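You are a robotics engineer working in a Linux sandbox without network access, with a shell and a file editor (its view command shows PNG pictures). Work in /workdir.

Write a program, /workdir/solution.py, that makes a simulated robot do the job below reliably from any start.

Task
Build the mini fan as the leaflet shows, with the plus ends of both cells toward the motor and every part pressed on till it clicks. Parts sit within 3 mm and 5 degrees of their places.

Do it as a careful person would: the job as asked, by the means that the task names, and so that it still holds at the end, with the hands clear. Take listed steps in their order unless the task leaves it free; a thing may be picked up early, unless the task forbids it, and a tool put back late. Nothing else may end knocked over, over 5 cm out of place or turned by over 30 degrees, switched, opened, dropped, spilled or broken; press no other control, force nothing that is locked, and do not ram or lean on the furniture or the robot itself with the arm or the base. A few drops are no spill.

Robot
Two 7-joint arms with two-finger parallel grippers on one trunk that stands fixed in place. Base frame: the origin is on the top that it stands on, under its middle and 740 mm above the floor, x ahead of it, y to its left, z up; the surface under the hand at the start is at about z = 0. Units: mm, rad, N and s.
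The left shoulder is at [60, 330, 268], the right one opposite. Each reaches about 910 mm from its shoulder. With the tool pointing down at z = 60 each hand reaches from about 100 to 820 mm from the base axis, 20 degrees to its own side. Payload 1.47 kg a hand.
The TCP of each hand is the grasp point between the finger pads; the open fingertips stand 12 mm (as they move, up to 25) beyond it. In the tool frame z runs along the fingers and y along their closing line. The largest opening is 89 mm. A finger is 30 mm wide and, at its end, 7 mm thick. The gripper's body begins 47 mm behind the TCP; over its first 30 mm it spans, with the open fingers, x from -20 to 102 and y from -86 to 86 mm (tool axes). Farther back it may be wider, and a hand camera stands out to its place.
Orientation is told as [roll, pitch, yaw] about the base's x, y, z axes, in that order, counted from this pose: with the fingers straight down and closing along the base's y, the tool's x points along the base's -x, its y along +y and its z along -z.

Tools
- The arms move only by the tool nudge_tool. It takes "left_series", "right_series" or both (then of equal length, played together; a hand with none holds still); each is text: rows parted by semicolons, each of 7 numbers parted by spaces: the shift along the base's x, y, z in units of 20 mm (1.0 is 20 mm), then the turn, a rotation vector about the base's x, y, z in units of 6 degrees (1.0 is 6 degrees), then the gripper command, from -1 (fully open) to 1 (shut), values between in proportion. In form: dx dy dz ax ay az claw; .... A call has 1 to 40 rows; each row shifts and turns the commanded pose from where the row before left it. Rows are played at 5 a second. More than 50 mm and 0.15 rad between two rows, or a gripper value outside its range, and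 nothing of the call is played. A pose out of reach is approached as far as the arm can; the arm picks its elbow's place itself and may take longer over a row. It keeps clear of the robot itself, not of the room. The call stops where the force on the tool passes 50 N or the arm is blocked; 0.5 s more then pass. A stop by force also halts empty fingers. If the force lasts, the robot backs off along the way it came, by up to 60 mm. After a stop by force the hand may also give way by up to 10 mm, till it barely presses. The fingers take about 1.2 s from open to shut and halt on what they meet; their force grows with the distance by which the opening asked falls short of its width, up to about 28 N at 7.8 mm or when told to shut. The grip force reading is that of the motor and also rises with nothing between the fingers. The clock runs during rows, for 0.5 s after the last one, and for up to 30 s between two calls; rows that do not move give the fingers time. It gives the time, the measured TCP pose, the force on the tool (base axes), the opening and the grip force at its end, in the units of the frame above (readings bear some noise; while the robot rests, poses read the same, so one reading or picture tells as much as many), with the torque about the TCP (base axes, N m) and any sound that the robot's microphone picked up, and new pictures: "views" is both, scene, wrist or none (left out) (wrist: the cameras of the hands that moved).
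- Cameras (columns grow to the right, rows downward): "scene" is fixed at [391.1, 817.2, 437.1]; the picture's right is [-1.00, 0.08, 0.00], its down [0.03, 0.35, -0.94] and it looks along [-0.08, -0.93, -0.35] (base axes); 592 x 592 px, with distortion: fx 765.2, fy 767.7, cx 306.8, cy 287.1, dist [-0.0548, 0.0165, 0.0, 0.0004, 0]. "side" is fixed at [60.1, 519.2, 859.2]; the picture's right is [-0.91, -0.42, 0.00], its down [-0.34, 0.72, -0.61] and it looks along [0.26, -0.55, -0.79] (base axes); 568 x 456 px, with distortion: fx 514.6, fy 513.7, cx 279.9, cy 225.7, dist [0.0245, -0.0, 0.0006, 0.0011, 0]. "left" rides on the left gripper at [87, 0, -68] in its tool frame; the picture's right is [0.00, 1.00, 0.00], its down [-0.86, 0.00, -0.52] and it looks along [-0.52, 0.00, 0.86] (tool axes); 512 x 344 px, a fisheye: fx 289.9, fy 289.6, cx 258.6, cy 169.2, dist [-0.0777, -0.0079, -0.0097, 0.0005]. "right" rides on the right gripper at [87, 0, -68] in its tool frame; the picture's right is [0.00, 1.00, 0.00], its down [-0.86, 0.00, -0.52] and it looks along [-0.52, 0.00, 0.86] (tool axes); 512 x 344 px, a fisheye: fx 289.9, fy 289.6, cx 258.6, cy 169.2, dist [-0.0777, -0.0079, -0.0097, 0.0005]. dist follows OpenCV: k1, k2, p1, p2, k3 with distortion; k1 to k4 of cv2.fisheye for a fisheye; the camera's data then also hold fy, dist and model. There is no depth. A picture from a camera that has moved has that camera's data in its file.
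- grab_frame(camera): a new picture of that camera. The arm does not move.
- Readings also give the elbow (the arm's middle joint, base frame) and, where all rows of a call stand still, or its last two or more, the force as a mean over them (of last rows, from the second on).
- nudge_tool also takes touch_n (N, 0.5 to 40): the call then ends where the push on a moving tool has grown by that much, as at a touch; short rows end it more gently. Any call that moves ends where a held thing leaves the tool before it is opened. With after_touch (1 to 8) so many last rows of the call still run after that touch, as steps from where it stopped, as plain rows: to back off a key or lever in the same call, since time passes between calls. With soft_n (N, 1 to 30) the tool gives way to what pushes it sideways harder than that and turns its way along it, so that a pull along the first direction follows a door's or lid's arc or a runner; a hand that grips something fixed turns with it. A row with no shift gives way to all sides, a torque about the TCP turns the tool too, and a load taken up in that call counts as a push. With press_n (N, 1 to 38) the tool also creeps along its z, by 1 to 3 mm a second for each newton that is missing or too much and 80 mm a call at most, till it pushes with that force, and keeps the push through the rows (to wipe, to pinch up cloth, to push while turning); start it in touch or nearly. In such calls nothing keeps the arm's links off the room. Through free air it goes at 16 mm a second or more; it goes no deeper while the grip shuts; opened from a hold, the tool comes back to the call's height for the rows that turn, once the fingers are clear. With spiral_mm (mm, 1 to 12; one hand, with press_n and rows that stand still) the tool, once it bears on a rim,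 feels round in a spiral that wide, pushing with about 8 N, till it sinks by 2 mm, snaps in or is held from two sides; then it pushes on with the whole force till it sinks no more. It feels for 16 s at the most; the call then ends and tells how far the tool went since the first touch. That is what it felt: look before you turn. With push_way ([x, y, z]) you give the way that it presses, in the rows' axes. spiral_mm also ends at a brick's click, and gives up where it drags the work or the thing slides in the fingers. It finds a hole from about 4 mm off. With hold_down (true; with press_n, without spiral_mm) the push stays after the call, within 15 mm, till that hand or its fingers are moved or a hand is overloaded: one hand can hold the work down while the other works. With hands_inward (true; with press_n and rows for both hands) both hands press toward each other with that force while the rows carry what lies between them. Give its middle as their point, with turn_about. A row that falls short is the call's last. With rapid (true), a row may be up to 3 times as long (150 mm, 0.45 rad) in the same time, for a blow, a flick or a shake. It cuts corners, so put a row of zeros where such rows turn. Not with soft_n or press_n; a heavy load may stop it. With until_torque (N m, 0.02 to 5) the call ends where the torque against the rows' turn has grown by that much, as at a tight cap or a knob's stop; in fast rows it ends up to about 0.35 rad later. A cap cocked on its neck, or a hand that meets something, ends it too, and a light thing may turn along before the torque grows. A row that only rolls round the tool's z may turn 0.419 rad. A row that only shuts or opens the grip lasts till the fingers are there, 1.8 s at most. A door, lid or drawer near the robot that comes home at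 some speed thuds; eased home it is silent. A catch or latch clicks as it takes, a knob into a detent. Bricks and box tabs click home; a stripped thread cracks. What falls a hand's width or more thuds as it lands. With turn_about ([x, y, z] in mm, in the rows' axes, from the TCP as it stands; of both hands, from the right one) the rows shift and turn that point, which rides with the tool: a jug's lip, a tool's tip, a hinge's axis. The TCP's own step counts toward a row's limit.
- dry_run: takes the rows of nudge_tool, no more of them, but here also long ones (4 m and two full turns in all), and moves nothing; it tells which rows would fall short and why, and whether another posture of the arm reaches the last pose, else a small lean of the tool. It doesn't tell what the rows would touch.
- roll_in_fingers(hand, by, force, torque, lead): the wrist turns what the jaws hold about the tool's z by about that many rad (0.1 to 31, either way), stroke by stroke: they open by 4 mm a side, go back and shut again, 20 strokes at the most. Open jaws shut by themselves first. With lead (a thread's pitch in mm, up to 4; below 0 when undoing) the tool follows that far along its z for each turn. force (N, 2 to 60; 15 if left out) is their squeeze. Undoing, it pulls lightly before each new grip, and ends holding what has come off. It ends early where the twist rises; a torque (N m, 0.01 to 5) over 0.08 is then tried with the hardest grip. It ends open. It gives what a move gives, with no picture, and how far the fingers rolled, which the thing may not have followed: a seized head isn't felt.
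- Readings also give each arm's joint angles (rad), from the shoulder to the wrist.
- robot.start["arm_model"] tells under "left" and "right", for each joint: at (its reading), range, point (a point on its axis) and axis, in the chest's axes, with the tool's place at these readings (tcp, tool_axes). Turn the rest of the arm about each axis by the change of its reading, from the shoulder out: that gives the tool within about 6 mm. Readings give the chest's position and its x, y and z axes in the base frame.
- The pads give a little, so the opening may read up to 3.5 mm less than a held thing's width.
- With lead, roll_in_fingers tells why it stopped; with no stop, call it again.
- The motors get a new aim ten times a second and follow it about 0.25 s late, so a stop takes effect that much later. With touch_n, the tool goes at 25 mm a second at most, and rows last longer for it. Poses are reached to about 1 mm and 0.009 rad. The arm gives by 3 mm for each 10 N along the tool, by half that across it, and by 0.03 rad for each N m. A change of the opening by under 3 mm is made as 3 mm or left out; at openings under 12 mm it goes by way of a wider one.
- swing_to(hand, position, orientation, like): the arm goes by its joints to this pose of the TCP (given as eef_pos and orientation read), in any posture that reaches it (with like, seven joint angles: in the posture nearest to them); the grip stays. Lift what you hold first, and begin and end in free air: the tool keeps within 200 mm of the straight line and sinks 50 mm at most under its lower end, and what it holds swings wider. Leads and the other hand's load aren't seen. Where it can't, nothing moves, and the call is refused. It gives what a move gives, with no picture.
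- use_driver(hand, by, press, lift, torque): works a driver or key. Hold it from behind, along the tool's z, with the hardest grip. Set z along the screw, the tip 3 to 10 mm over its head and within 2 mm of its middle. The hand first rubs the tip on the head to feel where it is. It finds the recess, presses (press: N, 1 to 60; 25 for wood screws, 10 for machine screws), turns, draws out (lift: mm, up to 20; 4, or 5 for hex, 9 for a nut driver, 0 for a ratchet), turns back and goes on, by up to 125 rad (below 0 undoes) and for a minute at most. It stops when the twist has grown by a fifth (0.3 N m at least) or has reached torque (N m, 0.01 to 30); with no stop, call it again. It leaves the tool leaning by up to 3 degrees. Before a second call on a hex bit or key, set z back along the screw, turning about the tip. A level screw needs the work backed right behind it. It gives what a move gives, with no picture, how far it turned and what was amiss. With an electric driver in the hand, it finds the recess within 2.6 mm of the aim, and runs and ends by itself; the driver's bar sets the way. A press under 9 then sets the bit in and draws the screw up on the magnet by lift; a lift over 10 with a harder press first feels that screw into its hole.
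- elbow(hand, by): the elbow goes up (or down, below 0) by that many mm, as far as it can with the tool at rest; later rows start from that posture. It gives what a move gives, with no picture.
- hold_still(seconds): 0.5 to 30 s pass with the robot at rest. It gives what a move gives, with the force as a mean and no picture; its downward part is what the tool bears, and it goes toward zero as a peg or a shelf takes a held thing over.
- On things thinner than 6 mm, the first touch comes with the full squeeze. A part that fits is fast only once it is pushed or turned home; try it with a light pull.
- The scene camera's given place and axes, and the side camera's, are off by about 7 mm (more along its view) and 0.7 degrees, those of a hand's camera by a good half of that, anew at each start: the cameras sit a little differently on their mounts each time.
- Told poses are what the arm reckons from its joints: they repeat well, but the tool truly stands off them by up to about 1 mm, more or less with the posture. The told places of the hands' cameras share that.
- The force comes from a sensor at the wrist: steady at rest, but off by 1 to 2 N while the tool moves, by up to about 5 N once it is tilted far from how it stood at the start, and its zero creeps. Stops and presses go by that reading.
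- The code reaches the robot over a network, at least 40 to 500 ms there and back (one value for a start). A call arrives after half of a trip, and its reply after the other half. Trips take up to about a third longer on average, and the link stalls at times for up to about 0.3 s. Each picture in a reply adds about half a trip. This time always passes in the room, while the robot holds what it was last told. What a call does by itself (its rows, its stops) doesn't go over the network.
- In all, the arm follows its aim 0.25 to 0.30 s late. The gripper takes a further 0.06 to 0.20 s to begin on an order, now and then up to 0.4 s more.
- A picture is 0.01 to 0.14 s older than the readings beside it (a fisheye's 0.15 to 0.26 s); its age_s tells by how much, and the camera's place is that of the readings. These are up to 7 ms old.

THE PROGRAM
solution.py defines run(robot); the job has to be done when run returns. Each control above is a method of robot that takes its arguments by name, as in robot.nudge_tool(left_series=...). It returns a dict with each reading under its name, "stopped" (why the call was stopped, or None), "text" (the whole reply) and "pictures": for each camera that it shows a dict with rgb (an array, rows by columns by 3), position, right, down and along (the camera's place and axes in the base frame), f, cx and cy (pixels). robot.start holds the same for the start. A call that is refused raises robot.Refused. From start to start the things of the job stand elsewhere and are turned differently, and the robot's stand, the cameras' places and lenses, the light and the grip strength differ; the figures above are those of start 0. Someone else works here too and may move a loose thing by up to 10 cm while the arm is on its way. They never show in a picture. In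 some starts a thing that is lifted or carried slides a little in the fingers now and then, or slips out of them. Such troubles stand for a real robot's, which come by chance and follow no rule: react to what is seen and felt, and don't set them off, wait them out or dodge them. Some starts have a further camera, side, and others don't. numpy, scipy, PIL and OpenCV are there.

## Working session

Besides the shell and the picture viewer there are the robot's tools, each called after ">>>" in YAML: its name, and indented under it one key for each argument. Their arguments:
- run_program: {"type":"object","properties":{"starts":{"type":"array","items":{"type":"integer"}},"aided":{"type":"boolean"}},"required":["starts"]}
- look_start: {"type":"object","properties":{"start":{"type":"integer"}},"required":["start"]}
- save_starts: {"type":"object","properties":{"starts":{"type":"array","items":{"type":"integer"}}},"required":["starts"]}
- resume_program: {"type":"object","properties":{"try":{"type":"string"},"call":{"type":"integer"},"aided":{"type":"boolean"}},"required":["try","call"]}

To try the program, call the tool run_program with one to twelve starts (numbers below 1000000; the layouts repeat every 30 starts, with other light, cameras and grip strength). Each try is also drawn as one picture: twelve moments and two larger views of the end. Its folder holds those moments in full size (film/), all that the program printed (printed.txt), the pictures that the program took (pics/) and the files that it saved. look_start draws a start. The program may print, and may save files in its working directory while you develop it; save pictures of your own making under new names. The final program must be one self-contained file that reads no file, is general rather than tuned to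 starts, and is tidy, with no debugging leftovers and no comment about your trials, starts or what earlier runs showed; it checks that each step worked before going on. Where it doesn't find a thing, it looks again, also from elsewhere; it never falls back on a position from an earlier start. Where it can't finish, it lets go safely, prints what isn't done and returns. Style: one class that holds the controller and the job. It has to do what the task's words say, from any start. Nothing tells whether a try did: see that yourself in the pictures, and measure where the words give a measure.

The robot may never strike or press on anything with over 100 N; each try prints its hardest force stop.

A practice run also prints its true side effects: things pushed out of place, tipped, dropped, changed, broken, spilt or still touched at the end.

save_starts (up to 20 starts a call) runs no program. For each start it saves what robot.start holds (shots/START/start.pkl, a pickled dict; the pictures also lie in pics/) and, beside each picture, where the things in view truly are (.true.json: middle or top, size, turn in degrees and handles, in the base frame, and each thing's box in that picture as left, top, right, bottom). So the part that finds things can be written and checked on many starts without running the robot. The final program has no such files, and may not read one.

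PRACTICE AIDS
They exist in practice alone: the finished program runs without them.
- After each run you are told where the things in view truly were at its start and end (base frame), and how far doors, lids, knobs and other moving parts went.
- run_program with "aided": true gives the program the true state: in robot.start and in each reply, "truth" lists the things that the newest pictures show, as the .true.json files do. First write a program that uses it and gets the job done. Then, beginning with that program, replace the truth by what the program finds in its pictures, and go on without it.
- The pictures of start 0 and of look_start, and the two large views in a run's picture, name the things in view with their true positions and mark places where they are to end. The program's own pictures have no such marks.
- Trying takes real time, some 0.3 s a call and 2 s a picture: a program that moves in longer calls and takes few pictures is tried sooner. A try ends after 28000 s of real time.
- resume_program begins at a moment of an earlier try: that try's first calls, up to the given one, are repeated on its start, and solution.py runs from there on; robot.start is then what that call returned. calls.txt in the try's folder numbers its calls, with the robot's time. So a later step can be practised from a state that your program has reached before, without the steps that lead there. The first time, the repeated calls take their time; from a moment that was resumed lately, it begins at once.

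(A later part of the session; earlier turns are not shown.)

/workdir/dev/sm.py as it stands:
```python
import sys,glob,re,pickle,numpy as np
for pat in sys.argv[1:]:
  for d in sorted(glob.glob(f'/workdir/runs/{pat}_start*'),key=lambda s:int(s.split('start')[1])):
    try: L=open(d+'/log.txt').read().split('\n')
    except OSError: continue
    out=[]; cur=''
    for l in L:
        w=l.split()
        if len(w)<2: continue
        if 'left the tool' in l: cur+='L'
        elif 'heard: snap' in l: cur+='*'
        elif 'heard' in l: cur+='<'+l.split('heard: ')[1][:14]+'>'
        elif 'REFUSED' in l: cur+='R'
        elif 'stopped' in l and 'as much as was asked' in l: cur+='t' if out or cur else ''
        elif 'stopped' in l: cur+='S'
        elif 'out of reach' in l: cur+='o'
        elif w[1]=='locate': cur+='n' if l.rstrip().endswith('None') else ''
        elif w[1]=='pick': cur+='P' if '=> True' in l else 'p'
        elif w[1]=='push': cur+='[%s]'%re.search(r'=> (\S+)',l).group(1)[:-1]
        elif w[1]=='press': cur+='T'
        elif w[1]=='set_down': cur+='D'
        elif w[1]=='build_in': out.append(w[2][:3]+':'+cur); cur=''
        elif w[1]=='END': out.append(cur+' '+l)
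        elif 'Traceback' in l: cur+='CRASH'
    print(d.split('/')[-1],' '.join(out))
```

>>> run_program:
  starts: [41,42,43,44,46,47,48,49,50,52,53,54]
  aided: true

```text
start 41: the program ran to its end; ended at 492 s after 410 calls; force stops 0; side effects: none; picture: runs/028_start41/film.png
truly, at the start (base frame, mm): fan motor middle [280.0, -145.0, 42.0], turned -90.0 degrees; guard dish middle [285.0, -220.0, 31.0], turned -90.0 degrees; fan propeller middle [370.0, -140.0, 41.0], turned -90.0 degrees; guard cage middle [385.0, -220.0, 36.0], turned -90.0 degrees; blue cell middle [265.0, 230.0, 32.0], turned -90.0 degrees; blue cell middle [315.0, 230.0, 32.0], turned -90.0 degrees; battery cover middle [420.0, 230.0, 35.0], turned -90.0 degrees; mini fan leaflet middle [613.0, 21.0, 133.0], turned -91.0 degrees; fan stick middle [357.0, 45.0, 38.0], turned -90.0 degrees; mini fan board middle [350.0, 25.0, 21.0], turned -90.0 degrees
truly, at the end (base frame, mm): fan motor middle [352.0, -36.0, 45.0], turned -89.0 degrees; guard dish middle [352.0, -36.0, 47.0], turned -90.0 degrees; fan propeller middle [352.0, -36.0, 61.0], turned -91.0 degrees; guard cage middle [352.0, -36.0, 60.0], turned -91.0 degrees; blue cell middle [360.0, 52.0, 44.0], turned -90.0 degrees; blue cell middle [360.0, 108.0, 45.0], turned -90.0 degrees; battery cover middle [360.0, 80.0, 45.0], turned -90.0 degrees
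The fan is built: all seven parts clicked home.

start 42: the program ran to its end; ended at 389 s after 254 calls; force stops 0; side effects: none; picture: runs/028_start42/film.png
truly, at the start (base frame, mm): fan motor middle [280.0, -145.0, 42.0], turned -90.0 degrees; guard dish middle [285.0, -220.0, 31.0], turned -90.0 degrees; fan propeller middle [370.0, -140.0, 41.0], turned -90.0 degrees; guard cage middle [385.0, -220.0, 36.0], turned -90.0 degrees; blue cell middle [265.0, 230.0, 32.0], turned -90.0 degrees; blue cell middle [315.0, 230.0, 32.0], turned -90.0 degrees; battery cover middle [420.0, 230.0, 35.0], turned -90.0 degrees; fan stick middle [357.0, 45.0, 38.0], turned -90.0 degrees; mini fan board middle [350.0, 25.0, 21.0], turned -90.0 degrees; mini fan leaflet middle [625.0, 76.0, 133.0], turned -89.0 degrees
truly, at the end (base frame, mm): fan motor middle [353.0, -36.0, 45.0], turned -89.0 degrees; guard dish middle [285.0, -220.0, 31.0], turned -90.0 degrees; fan propeller middle [370.0, -140.0, 41.0], turned -90.0 degrees; guard cage middle [385.0, -220.0, 36.0], turned -90.0 degrees; blue cell middle [265.0, 230.0, 32.0], turned -90.0 degrees; blue cell middle [315.0, 230.0, 32.0], turned -90.0 degrees; battery cover middle [420.0, 230.0, 35.0], turned -90.0 degrees
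Stopped: the dish was not found. Not fitted: dish, propeller, cage, first cell, second cell, cover

start 43: the program ran to its end; ended at 574 s after 440 calls; force stops 0; side effects: none; picture: runs/028_start43/film.png
truly, at the start (base frame, mm): fan motor middle [230.0, -145.0, 42.0], turned -90.0 degrees; guard dish middle [235.0, -220.0, 31.0], turned -90.0 degrees; fan propeller middle [320.0, -140.0, 41.0], turned -90.0 degrees; guard cage middle [335.0, -220.0, 36.0], turned -90.0 degrees; blue cell middle [215.0, 230.0, 32.0], turned -90.0 degrees; blue cell middle [265.0, 230.0, 32.0], turned -90.0 degrees; battery cover middle [370.0, 230.0, 35.0], turned -90.0 degrees; mini fan leaflet middle [571.0, 36.0, 133.0], turned -89.0 degrees; fan stick middle [307.0, 45.0, 38.0], turned -90.0 degrees; mini fan board middle [300.0, 25.0, 21.0], turned -90.0 degrees
truly, at the end (base frame, mm): fan motor middle [302.0, -36.0, 45.0], turned -91.0 degrees; guard dish middle [302.0, -36.0, 47.0], turned -90.0 degrees; fan propeller middle [302.0, -36.0, 61.0], turned -90.0 degrees; guard cage middle [302.0, -36.0, 60.0], turned -89.0 degrees; blue cell middle [310.0, 52.0, 44.0], turned -91.0 degrees; blue cell middle [311.0, 108.0, 44.0], turned -90.0 degrees; battery cover middle [310.0, 80.0, 45.0], turned -90.0 degrees
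The fan is built: all seven parts clicked home.

start 44: the program ran to its end; ended at 498 s after 434 calls; force stops 0; side effects: none; picture: runs/028_start44/film.png
truly, at the start (base frame, mm): fan motor middle [280.0, -145.0, 42.0], turned -90.0 degrees; guard dish middle [285.0, -220.0, 31.0], turned -90.0 degrees; fan propeller middle [370.0, -140.0, 41.0], turned -90.0 degrees; guard cage middle [385.0, -220.0, 36.0], turned -90.0 degrees; blue cell middle [265.0, 230.0, 32.0], turned -90.0 degrees; blue cell middle [315.0, 230.0, 32.0], turned -90.0 degrees; battery cover middle [420.0, 230.0, 35.0], turned -90.0 degrees; fan stick middle [357.0, 45.0, 38.0], turned -90.0 degrees; mini fan leaflet middle [619.0, 40.0, 133.0], turned -91.0 degrees; mini fan board middle [350.0, 25.0, 21.0], turned -90.0 degrees
truly, at the end (base frame, mm): fan motor middle [352.0, -37.0, 45.0], turned -90.0 degrees; guard dish middle [352.0, -37.0, 47.0], turned -91.0 degrees; fan propeller middle [352.0, -37.0, 61.0], turned -90.0 degrees; guard cage middle [352.0, -37.0, 60.0], turned -90.0 degrees; blue cell middle [360.0, 51.0, 45.0], turned -91.0 degrees; blue cell middle [360.0, 107.0, 44.0], turned -91.0 degrees; battery cover middle [360.0, 79.0, 45.0], turned -90.0 degrees
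The fan is built: all seven parts clicked home.

start 46: the program ran to its end; ended at 509 s after 417 calls; force stops 0; side effects: none; picture: runs/028_start46/film.png
truly, at the start (base frame, mm): fan motor middle [280.0, -145.0, 42.0], turned -90.0 degrees; guard dish middle [285.0, -220.0, 31.0], turned -90.0 degrees; fan propeller middle [370.0, -140.0, 41.0], turned -90.0 degrees; guard cage middle [385.0, -220.0, 36.0], turned -90.0 degrees; blue cell middle [265.0, 230.0, 32.0], turned -90.0 degrees; blue cell middle [315.0, 230.0, 32.0], turned -90.0 degrees; battery cover middle [420.0, 230.0, 35.0], turned -90.0 degrees; fan stick middle [357.0, 45.0, 38.0], turned -90.0 degrees; mini fan leaflet middle [620.0, 63.0, 133.0], turned -91.0 degrees; mini fan board middle [350.0, 25.0, 21.0], turned -90.0 degrees
truly, at the end (base frame, mm): fan motor middle [353.0, -37.0, 45.0], turned -90.0 degrees; guard dish middle [353.0, -37.0, 47.0], turned -90.0 degrees; fan propeller middle [353.0, -37.0, 61.0], turned -90.0 degrees; guard cage middle [353.0, -37.0, 60.0], turned -90.0 degrees; blue cell middle [361.0, 107.0, 44.0], turned -90.0 degrees; blue cell middle [361.0, 51.0, 45.0], turned -90.0 degrees; battery cover middle [361.0, 79.0, 45.0], turned -90.0 degrees
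The fan is built: all seven parts clicked home.

start 47: the program ran to its end; ended at 650 s after 504 calls; force stops 0; side effects: none; picture: runs/028_start47/film.png
truly, at the start (base frame, mm): fan motor middle [280.0, -145.0, 42.0], turned -90.0 degrees; guard dish middle [285.0, -220.0, 31.0], turned -90.0 degrees; fan propeller middle [370.0, -140.0, 41.0], turned -90.0 degrees; guard cage middle [385.0, -220.0, 36.0], turned -90.0 degrees; blue cell middle [265.0, 230.0, 32.0], turned -90.0 degrees; blue cell middle [315.0, 230.0, 32.0], turned -90.0 degrees; battery cover middle [420.0, 230.0, 35.0], turned -90.0 degrees; fan stick middle [357.0, 45.0, 38.0], turned -90.0 degrees; mini fan leaflet middle [631.0, 63.0, 133.0], turned -91.0 degrees; mini fan board middle [350.0, 25.0, 21.0], turned -90.0 degrees
truly, at the end (base frame, mm): fan motor middle [353.0, -36.0, 45.0], turned -90.0 degrees; guard dish middle [353.0, -36.0, 47.0], turned -90.0 degrees; fan propeller middle [353.0, -36.0, 61.0], turned -90.0 degrees; guard cage middle [353.0, -36.0, 60.0], turned -90.0 degrees; blue cell middle [360.0, 108.0, 45.0], turned -89.0 degrees; blue cell middle [360.0, 52.0, 44.0], turned -90.0 degrees; battery cover middle [360.0, 80.0, 45.0], turned -90.0 degrees
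The fan is built: all seven parts clicked home.

start 48: the program ran to its end; ended at 454 s after 425 calls; force stops 0; side effects: none; picture: runs/028_start48/film.png
truly, at the start (base frame, mm): fan motor middle [280.0, -145.0, 42.0], turned -90.0 degrees; guard dish middle [285.0, -220.0, 31.0], turned -90.0 degrees; fan propeller middle [370.0, -140.0, 41.0], turned -90.0 degrees; guard cage middle [385.0, -220.0, 36.0], turned -90.0 degrees; blue cell middle [265.0, 230.0, 32.0], turned -90.0 degrees; blue cell middle [315.0, 230.0, 32.0], turned -90.0 degrees; battery cover middle [420.0, 230.0, 35.0], turned -90.0 degrees; fan stick middle [357.0, 45.0, 38.0], turned -90.0 degrees; mini fan leaflet middle [617.0, 50.0, 133.0], turned -91.0 degrees; mini fan board middle [350.0, 25.0, 21.0], turned -90.0 degrees
truly, at the end (base frame, mm): fan motor middle [351.0, -36.0, 45.0], turned -90.0 degrees; guard dish middle [351.0, -36.0, 47.0], turned -91.0 degrees; fan propeller middle [351.0, -36.0, 61.0], turned -90.0 degrees; guard cage middle [351.0, -36.0, 60.0], turned -90.0 degrees; blue cell middle [360.0, 52.0, 44.0], turned -91.0 degrees; blue cell middle [360.0, 108.0, 44.0], turned -91.0 degrees; battery cover middle [360.0, 80.0, 45.0], turned -91.0 degrees
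The fan is built: all seven parts clicked home.

start 49: the program ran to its end; ended at 473 s after 405 calls; force stops 0; side effects: none; picture: runs/028_start49/film.png
truly, at the start (base frame, mm): fan motor middle [280.0, -145.0, 42.0], turned -90.0 degrees; guard dish middle [285.0, -220.0, 31.0], turned -90.0 degrees; fan propeller middle [370.0, -140.0, 41.0], turned -90.0 degrees; guard cage middle [385.0, -220.0, 36.0], turned -90.0 degrees; blue cell middle [265.0, 230.0, 32.0], turned -90.0 degrees; blue cell middle [315.0, 230.0, 32.0], turned -90.0 degrees; battery cover middle [420.0, 230.0, 35.0], turned -90.0 degrees; fan stick middle [357.0, 45.0, 38.0], turned -90.0 degrees; mini fan leaflet middle [615.0, -14.0, 133.0], turned -90.0 degrees; mini fan board middle [350.0, 25.0, 21.0], turned -90.0 degrees
truly, at the end (base frame, mm): fan motor middle [352.0, -36.0, 45.0], turned -90.0 degrees; guard dish middle [352.0, -36.0, 47.0], turned -90.0 degrees; fan propeller middle [352.0, -36.0, 61.0], turned -90.0 degrees; guard cage middle [352.0, -36.0, 60.0], turned -90.0 degrees; blue cell middle [360.0, 52.0, 45.0], turned -91.0 degrees; blue cell middle [360.0, 108.0, 45.0], turned -90.0 degrees; battery cover middle [360.0, 80.0, 45.0], turned -90.0 degrees
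The fan is built: all seven parts clicked home.

start 50: the program ran to its end; ended at 570 s after 484 calls; force stops 0; side effects: none; picture: runs/028_start50/film.png
truly, at the start (base frame, mm): fan motor middle [280.0, -145.0, 42.0], turned -90.0 degrees; guard dish middle [285.0, -220.0, 31.0], turned -90.0 degrees; fan propeller middle [370.0, -140.0, 41.0], turned -90.0 degrees; guard cage middle [385.0, -220.0, 36.0], turned -90.0 degrees; blue cell middle [265.0, 230.0, 32.0], turned -90.0 degrees; blue cell middle [315.0, 230.0, 32.0], turned -90.0 degrees; battery cover middle [420.0, 230.0, 35.0], turned -90.0 degrees; fan stick middle [357.0, 45.0, 38.0], turned -90.0 degrees; mini fan board middle [350.0, 25.0, 21.0], turned -90.0 degrees; mini fan leaflet middle [619.0, 31.0, 133.0], turned -89.0 degrees
truly, at the end (base frame, mm): fan motor middle [352.0, -36.0, 45.0], turned -90.0 degrees; guard dish middle [352.0, -36.0, 47.0], turned -90.0 degrees; fan propeller middle [352.0, -36.0, 61.0], turned -90.0 degrees; guard cage middle [352.0, -36.0, 60.0], turned -92.0 degrees; blue cell middle [360.0, 52.0, 44.0], turned -90.0 degrees; blue cell middle [360.0, 108.0, 45.0], turned -90.0 degrees; battery cover middle [360.0, 80.0, 45.0], turned -90.0 degrees
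The fan is built: all seven parts clicked home.

start 52: the program ran to its end; ended at 522 s after 471 calls; force stops 0; side effects: none; picture: runs/028_start52/film.png
truly, at the start (base frame, mm): fan motor middle [280.0, -145.0, 42.0], turned -90.0 degrees; guard dish middle [285.0, -220.0, 31.0], turned -90.0 degrees; fan propeller middle [370.0, -140.0, 41.0], turned -90.0 degrees; guard cage middle [385.0, -220.0, 36.0], turned -90.0 degrees; blue cell middle [265.0, 230.0, 32.0], turned -90.0 degrees; blue cell middle [315.0, 230.0, 32.0], turned -90.0 degrees; battery cover middle [420.0, 230.0, 35.0], turned -90.0 degrees; fan stick middle [357.0, 45.0, 38.0], turned -90.0 degrees; mini fan board middle [350.0, 25.0, 21.0], turned -90.0 degrees; mini fan leaflet middle [623.0, 43.0, 133.0], turned -93.0 degrees
truly, at the end (base frame, mm): fan motor middle [352.0, -36.0, 45.0], turned -90.0 degrees; guard dish middle [352.0, -36.0, 47.0], turned -90.0 degrees; fan propeller middle [352.0, -36.0, 61.0], turned -90.0 degrees; guard cage middle [352.0, -36.0, 60.0], turned -90.0 degrees; blue cell middle [360.0, 52.0, 44.0], turned -90.0 degrees; blue cell middle [360.0, 108.0, 45.0], turned -90.0 degrees; battery cover middle [360.0, 80.0, 45.0], turned -90.0 degrees
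The fan is built: all seven parts clicked home.

start 53: the program ran to its end; ended at 550 s after 449 calls; force stops 0; side effects: none; picture: runs/028_start53/film.png
truly, at the start (base frame, mm): fan motor middle [280.0, -145.0, 42.0], turned -90.0 degrees; guard dish middle [285.0, -220.0, 31.0], turned -90.0 degrees; fan propeller middle [370.0, -140.0, 41.0], turned -90.0 degrees; guard cage middle [385.0, -220.0, 36.0], turned -90.0 degrees; blue cell middle [265.0, 230.0, 32.0], turned -90.0 degrees; blue cell middle [315.0, 230.0, 32.0], turned -90.0 degrees; battery cover middle [420.0, 230.0, 35.0], turned -90.0 degrees; fan stick middle [357.0, 45.0, 38.0], turned -90.0 degrees; mini fan board middle [350.0, 25.0, 21.0], turned -90.0 degrees; mini fan leaflet middle [627.0, 57.0, 133.0], turned -92.0 degrees
truly, at the end (base frame, mm): fan motor middle [353.0, -36.0, 45.0], turned -89.0 degrees; guard dish middle [353.0, -36.0, 47.0], turned -90.0 degrees; fan propeller middle [353.0, -36.0, 61.0], turned -90.0 degrees; guard cage middle [353.0, -36.0, 60.0], turned -90.0 degrees; blue cell middle [361.0, 52.0, 45.0], turned -90.0 degrees; blue cell middle [361.0, 108.0, 44.0], turned -91.0 degrees; battery cover middle [361.0, 80.0, 45.0], turned -90.0 degrees
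The fan is built: all seven parts clicked home.

start 54: the program ran to its end; ended at 528 s after 410 calls; force stops 0; side effects: none; picture: runs/028_start54/film.png
truly, at the start (base frame, mm): fan motor middle [280.0, -45.0, 42.0], turned -90.0 degrees; guard dish middle [285.0, -120.0, 31.0], turned -90.0 degrees; fan propeller middle [370.0, -40.0, 41.0], turned -90.0 degrees; guard cage middle [385.0, -120.0, 36.0], turned -90.0 degrees; blue cell middle [265.0, 330.0, 32.0], turned -90.0 degrees; blue cell middle [315.0, 330.0, 32.0], turned -90.0 degrees; battery cover middle [420.0, 330.0, 35.0], turned -90.0 degrees; fan stick middle [357.0, 145.0, 38.0], turned -90.0 degrees; mini fan board middle [350.0, 125.0, 21.0], turned -90.0 degrees; mini fan leaflet middle [620.0, 146.0, 133.0], turned -87.0 degrees
truly, at the end (base frame, mm): fan motor middle [351.0, 64.0, 45.0], turned -90.0 degrees; guard dish middle [351.0, 64.0, 47.0], turned -90.0 degrees; fan propeller middle [351.0, 64.0, 61.0], turned -90.0 degrees; guard cage middle [351.0, 64.0, 60.0], turned -90.0 degrees; blue cell middle [360.0, 152.0, 44.0], turned -90.0 degrees; blue cell middle [360.0, 208.0, 44.0], turned -91.0 degrees; battery cover middle [360.0, 180.0, 45.0], turned -91.0 degrees
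The fan is built: all seven parts clicked home.
```

```bash
cd /workdir && python dev/sm.py 028 && ls runs | tail -15 && cat runs/028_start42/log.txt | cut -c1-220 | tail -80
```

```text
028_start41 mot:P*[0.0] dis:P*[-0.7] pro:P*[-0.2] cag:P*[-0.0] fir:P*[-0.5] sec:P*[0.1] cov:P*[-0.1]  492.1 END done 7
028_start42 mot:PLP*[-0.9]  388.9 END done 1
028_start43 mot:P*[-0.5] dis:pP*[-0.3] pro:P*[-0.1] cag:P*[0.0] fir:P*[-0.8] sec:P[3.8]*[-0.4]T cov:P*[0.0]  573.8 END done 7
028_start44 mot:P*[-0.2] dis:P*[-0.7] pro:P*[0.0] cag:P*[-0.3] fir:P*[0.7] sec:P*[-0.1] cov:P[16.1][15.6]*[0.8]  498.3 END done 7
028_start46 mot:P*[-0.0] dis:P*[-0.2] pro:P*[-0.2] cag:P*[-0.2] fir:P*[0.3] sec:P*[-0.4] cov:P*[0.1]  509.4 END done 7
028_start47 mot:PLPtDP*[0.1] dis:P*[-0.5] pro:P*[-0.2] cag:P*[-1.1] fir:P*[-1.0] sec:P[3.1]*[0.3]T cov:P*[0.4]  650.1 END done 7
028_start48 mot:P*[-0.3] dis:P*[-0.1] pro:P*[0.0] cag:P*[0.1] fir:P*[0.6] sec:P*[-1.3] cov:P*[0.2]  454.0 END done 7
028_start49 mot:P*[0.1] dis:P*[-0.7] pro:P*[-0.0] cag:P*[-0.1] fir:P*[0.4] sec:P*[-0.2] cov:P*[0.0]  472.8 END done 7
028_start50 mot:P*[-1.1] dis:P*[-2.8] pro:P*[-0.1] cag:PLP*[-0.2] fir:PLP*[-0.5] sec:P*[-0.4] cov:P[16.3]*[0.0]  569.8 END done 7
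028_start52 mot:P*[-0.0] dis:P[-2.8]P*[-1.3] pro:P*[-0.2] cag:P*[-0.0] fir:P*[-0.8] sec:nP*[-0.2] cov:P*[0.2]  522.4 END done 7
028_start53 mot:P*[-0.0] dis:P*[-0.1] pro:P*[-0.3] cag:P*[-0.0] fir:P*[-0.0] sec:P[3.7]*[-0.8]T cov:P[14.5]*[0.2]  549.9 END done 7
028_start54 mot:P*[-0.9] dis:P*[0.0] pro:P*[-0.2] cag:P*[-0.0] fir:P*[-0.7] sec:P*[-0.6] cov:P*[-0.0]  527.9 END done 7
027_start55
027_start56
027_start59
028_start41
028_start42
028_start43
028_start44
028_start46
028_start47
028_start48
028_start49
028_start50
028_start52
028_start53
028_start54
216.1 fit motor [view] P(279.0,-144.6,24.9|0.0,-0.0,-90.1) [3,3,0.05,0.00,0.00,0.10] => [P(279.2,-144.7,24.9|0.0,-0.0,-88.3),0.75] 
219.8    pic 26 0_pick [([280.0, -145.0, 42.0], -90.0, 0, 25.0)]
219.8 fit motor [view] P(279.2,-144.7,24.9|0.2,-0.0,-89.9) [3.0, 3.0, 0.05, 0.0, 0.0, 0.0] => [P(279.1,-144.6,24.9|0.2,-0.0,-89.9),0.76] 
219.8 fit motor [view] P(279.1,-144.6,24.9|0.2,-0.0,-89.9) [3,0.50,3,0.00,0.15,0.00] => [P(279.1,-145.6,24.1|0.3,-1.1,-89.9),0.73] 
219.8 pick motor P(279.0,-144.6,24.9|0.0,-0.0,-90.1) => True P(0.8,-0.4,-42.2|0.0,-0.1,-0.0) P(279.3,-143.9,67.1|0.2,0.1,-89.9) w14.8 True
223.1    !! nudge_tool stopped in row 7 (right hand): the held thing left the tool; the commanded pose is now the measured one
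225.2 insert motor => False 
228.6    swing right [1.412, -0.106, -0.614, 2.344, -0.072, 0.89, -0.728] -> [0.986, -0.466, -0.061, 2.276, -0.028, 1.333, -2.208] [269.7, -59.7, 300.2]
235.0    pic 27 0_overview [([332.0, -66.0, 42.0], -90.0, 0, 25.0)]
235.0 sight motor view => [blob[280.0, -190.0]38x17,blob[509.0, 106.0]46x15] 
235.0    swing right [0.986, -0.464, -0.061, 2.276, -0.028, 1.333, -2.206] -> [-0.188, -0.906, 0.579, 2.908, 0.504, 1.107, -1.616] [279.5, -244.9, 144.1]
239.4    pic 28 0_survey [([332.0, -66.0, 42.0], -90.0, 0, 25.0)]
239.4 sight motor view => [blob[519.0, -233.0]22x10,blob[518.0, -258.0]24x8,blob[310.0, -284.0]29x9,blob[534.0, -514.0]14x14] 
242.4    swing right [-0.272, -0.92, 0.358, 2.358, 0.284, 1.667, -1.595] -> [-0.529, -0.693, -0.033, 2.3, -0.019, 1.536, -2.124] [289.9, -479.8, 344.9]
244.2    swing left [-0.524, -0.695, -0.038, 2.3, -0.021, 1.534, -2.122] -> [0.979, -0.466, -0.052, 2.276, -0.028, 1.33, -2.206] [269.5, 59.1, 300.1]
249.6    pic 29 0_overview [([332.0, -66.0, 42.0], -90.0, 0, 25.0)]
249.6    swing left [0.977, -0.469, -0.054, 2.279, -0.026, 1.33, -2.206] -> [0.831, -0.166, -0.133, 2.426, -0.03, 0.885, -0.855] [360.9, 79.0, 159.9]
257.1    pic 30 0_inspect [([332.0, -66.0, 42.0], -90.0, 0, 25.0)]
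257.1 adjust 4 => [0.15, 0.28, 0.39, 0.07] P(360.5,79.0,25.5|0.0,0.0,-90.3) [-2.48, 0.1, -1.2, -0.14, 0.19, 0.37]
259.4    swing left [0.873, -0.035, -0.065, 2.286, -0.002, 0.883, -0.759] -> [0.34, 0.134, 0.021, 2.129, -0.003, 0.88, -1.206] [509.2, 160.5, 145.6]
262.6    pic 31 0_survey [([332.0, -66.0, 42.0], -90.0, 0, 25.0)]
262.6 sight motor view => [] 
264.9    swing left [0.34, 0.11, 0.023, 2.112, -0.003, 0.92, -1.204] -> [0.988, -0.471, -0.061, 2.281, -0.028, 1.328, -2.208] [269.5, 60.0, 300.6]
269.6    pic 32 0_overview [([332.0, -66.0, 42.0], -90.0, 0, 25.0)]
269.6 sight motor view => [blob[330.0, -65.0]19x14,blob[354.0, 5.0]19x13,blob[344.0, -7.0]40x15] 
271.9    swing left [0.986, -0.464, -0.059, 2.147, -0.024, 1.456, -2.208] -> [-0.524, -0.695, -0.038, 2.3, -0.023, 1.536, -2.122] [289.2, 480.3, 345.4]
274.7    swing right [-0.527, -0.691, -0.033, 2.299, -0.021, 1.536, -2.122] -> [0.979, -0.468, -0.052, 2.279, -0.028, 1.328, -2.201] [270.1, -59.2, 299.9]
279.9    pic 33 0_overview [([332.0, -66.0, 42.0], -90.0, 0, 25.0)]
279.9    swing right [0.977, -0.468, -0.054, 2.279, -0.026, 1.326, -2.201] -> [0.93, 0.199, 0.007, 1.998, 0.002, 0.946, -0.632] [360.1, 79.8, 159.6]
287.5    pic 34 0_inspect [([332.0, -66.0, 42.0], -90.0, 0, 25.0)]
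287.5 adjust 3 => [0.18, 0.21, 0.31] P(359.0,79.3,24.9|0.0,0.0,-89.9) [-6.1, -2.59, 6.08, -0.37, 0.47, 0.04]
289.7    swing right [0.873, 0.038, -0.012, 2.204, -0.005, 0.895, -0.707] -> [0.346, -0.328, 0.312, 2.613, 0.138, 0.846, -1.021] [330.2, -120.1, 145.0]
292.8    pic 35 0_survey [([332.0, -66.0, 42.0], -90.0, 0, 25.0)]
292.8 sight motor view => [blob[332.0, -65.0]19x15,blob[550.0, -346.0]28x10,blob[537.0, -104.0]19x6,blob[349.0, -36.0]18x15,blob[360.0, -35.0]25x14,blob[103.0, -181.0]22x10] 
296.8    pic 36 0_survey [([332.0, -66.0, 42.0], -90.0, 0, 25.0)]
296.8 match motor [view,view] blob[332.0, -65.0]19x15 => [P(330.6,-65.7,24.9|-0.0,0.0,-90.1),0.64] 
296.8 match motor~18 [view,view] blob[332.0, -65.0]19x15 => [P(330.1,-48.4,38.9|0.0,-6.6,-93.7),0.37] 
296.8 match motor~18 [view,view] blob[332.0, -65.0]19x15 => [P(331.6,-48.4,39.8|0.0,-4.2,-93.0),0.45] 
296.8 match motor~18 [view,view] blob[332.0, -65.0]19x15 => [P(335.4,-48.7,40.2|0.0,-6.7,-96.1),0.30] 
296.8 match motor~18 [view,view] blob[332.0, -65.0]19x15 => [P(333.8,-48.0,41.0|0.0,-0.4,-99.2),0.42] 
296.8 locate motor [view,view] blob[332.0, -65.0]19x15 => [motor,P(330.6,-65.7,24.9|-0.0,0.0,-90.1)] 
296.8 sits motor P(330.6,-65.7,24.9|-0.0,0.0,-90.1) => False 
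304.6    pic 37 0_pick [([332.0, -66.0, 42.0], -90.0, 0, 25.0)]
304.6 fit motor [view] P(330.6,-65.7,24.9|-0.0,0.0,-90.1) [3,3,0.05,0.00,0.00,0.10] => [P(330.5,-65.9,24.9|0.0,-0.0,-89.5),0.75] 
308.3    pic 38 0_pick [([331.0, -66.0, 42.0], -90.0, 0, 25.0)]
308.3 fit motor [view] P(330.5,-65.9,24.9|-0.4,-0.0,-90.5) [3.0, 3.0, 0.05, 0.0, 0.0, 0.0] => [P(330.1,-66.0,24.9|-0.4,-0.0,-90.5),0.55] 
308.3 fit motor [view] P(330.1,-66.0,24.9|-0.4,-0.0,-90.5) [3,0.50,3,0.00,0.15,0.00] => [P(330.1,-66.8,24.2|-0.4,-0.9,-90.5),0.54] 
308.3 pick motor P(330.6,-65.7,24.9|-0.0,0.0,-90.1) => True P(0.2,-0.1,-42.4|0.0,0.1,-0.0) P(330.5,-65.7,67.3|-0.4,-0.1,-90.5) w14.8 True
313.8    pic 39 0_check_hold [([353.0, -37.0, 77.0], -90.0, 1, 59.0)]
313.8 fit motor [view] P(351.7,-36.9,58.5|0.1,-0.9,-89.9) [3,0.50,3,0.00,0.15,0.00] [24,16,10,7,5,3] => [P(351.5,-36.9,57.6|0.2,-0.0,-89.9),0.53] 
313.8 check_hold  => None P(0.2,-0.1,-42.4|0.0,0.1,-0.0) P(351.7,-35.8,101.6|0.1,-0.1,-89.9) w14.8 True
331.8    !! nudge_tool heard: snap
333.9 push motor P(351.4,-36.0,70.3|-0.0,-0.1,-89.9) 22 => -0.91 13.5:-1 11.3:-0 10.2:-0 7.8:0 5.7:-0 3.2:0 2.0:-0 1.3:2(0.1,0.3|-1,-0|-0.04,0.05) 1.3:4(0.4,0.2|-2,0|0.00,0.05) 1.2:5(0.3,0.2|-1,-0|-0.03,0.04) 1.1:10(0.5,
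337.4 insert motor => True 
345.6    pic 40 0_inspect [([353.0, -36.0, 45.0], -89.0, 0, 28.0)]
345.6 adjust 3 => [0.28, 0.3, 0.43] P(359.1,79.9,24.9|0.0,0.0,-89.8) [-6.1, -2.59, 6.08, -0.37, 0.47, 0.04]
345.6 fit motor [view] P(351.5,-35.6,27.9|0.0,0.0,-89.8) [1,1,2,0.05,0.10,0.10] => [P(351.4,-35.7,29.0|0.2,-1.9,-90.9),0.48] 
345.6 sits motor P(351.4,-35.7,29.0|0.2,-1.9,-90.9) => True 
345.6 build_in motor => None 
345.6 sight dish view => [] 
347.9    swing right [0.398, 0.045, 0.463, 2.201, -0.03, 0.899, -0.691] -> [0.983, -0.471, -0.059, 2.283, -0.028, 1.326, -2.203] [270.0, -60.0, 299.8]
353.1    pic 41 1_overview [([285.0, -220.0, 31.0], -90.0, 0, 25.0)]
353.1 sight dish view => [] 
353.1    swing right [0.981, -0.469, -0.058, 2.281, -0.028, 1.326, -2.201] -> [0.981, -0.469, -0.058, 2.281, -0.028, 1.326, -2.201] [270.3, -59.7, 300.0]
357.3    pic 42 1_overview [([285.0, -220.0, 31.0], -90.0, 0, 25.0)]
357.3 sight dish view => [] 
357.3    swing right [0.981, -0.469, -0.058, 2.281, -0.028, 1.326, -2.201] -> [0.693, -0.873, -0.14, 2.517, -0.103, 1.487, -2.527] [269.9, -219.9, 300.2]
362.0    pic 43 1_overview [([285.0, -220.0, 31.0], -90.0, 0, 25.0)]
362.0 sight dish view => [] 
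362.0    swing right [0.693, -0.869, -0.138, 2.515, -0.105, 1.489, -2.525] -> [0.997, -0.017, 0.042, 1.854, 0.0, 1.306, -2.101] [300.5, 78.6, 300.2]
368.5    pic 44 1_overview [([285.0, -220.0, 31.0], -90.0, 0, 25.0)]
368.5 sight dish view => [] 
368.5    swing right [0.997, -0.014, 0.044, 1.85, 0.0, 1.306, -2.101] -> [0.794, -0.098, -0.141, 1.941, -0.014, 1.299, -2.484] [419.9, -59.4, 300.0]
374.6    pic 45 1_overview [([285.0, -220.0, 31.0], -90.0, 0, 25.0)]
374.6 sight dish view => [] 
374.6    swing right [0.792, -0.101, -0.141, 1.944, -0.014, 1.299, -2.485] -> [0.735, -0.328, 0.045, 2.166, 0.014, 1.304, 0.777] [330.0, -59.4, 299.6]
382.3    pic 46 1_overview [([285.0, -220.0, 31.0], -90.0, 0, 25.0)]
382.3 sight dish view => [] 
384.6    swing right [0.728, -0.326, 0.049, 2.035, 0.016, 1.433, 0.775] -> [-0.525, -0.696, -0.033, 2.302, -0.021, 1.532, -2.122] [290.1, -479.5, 345.1]
388.9 END done 1
```

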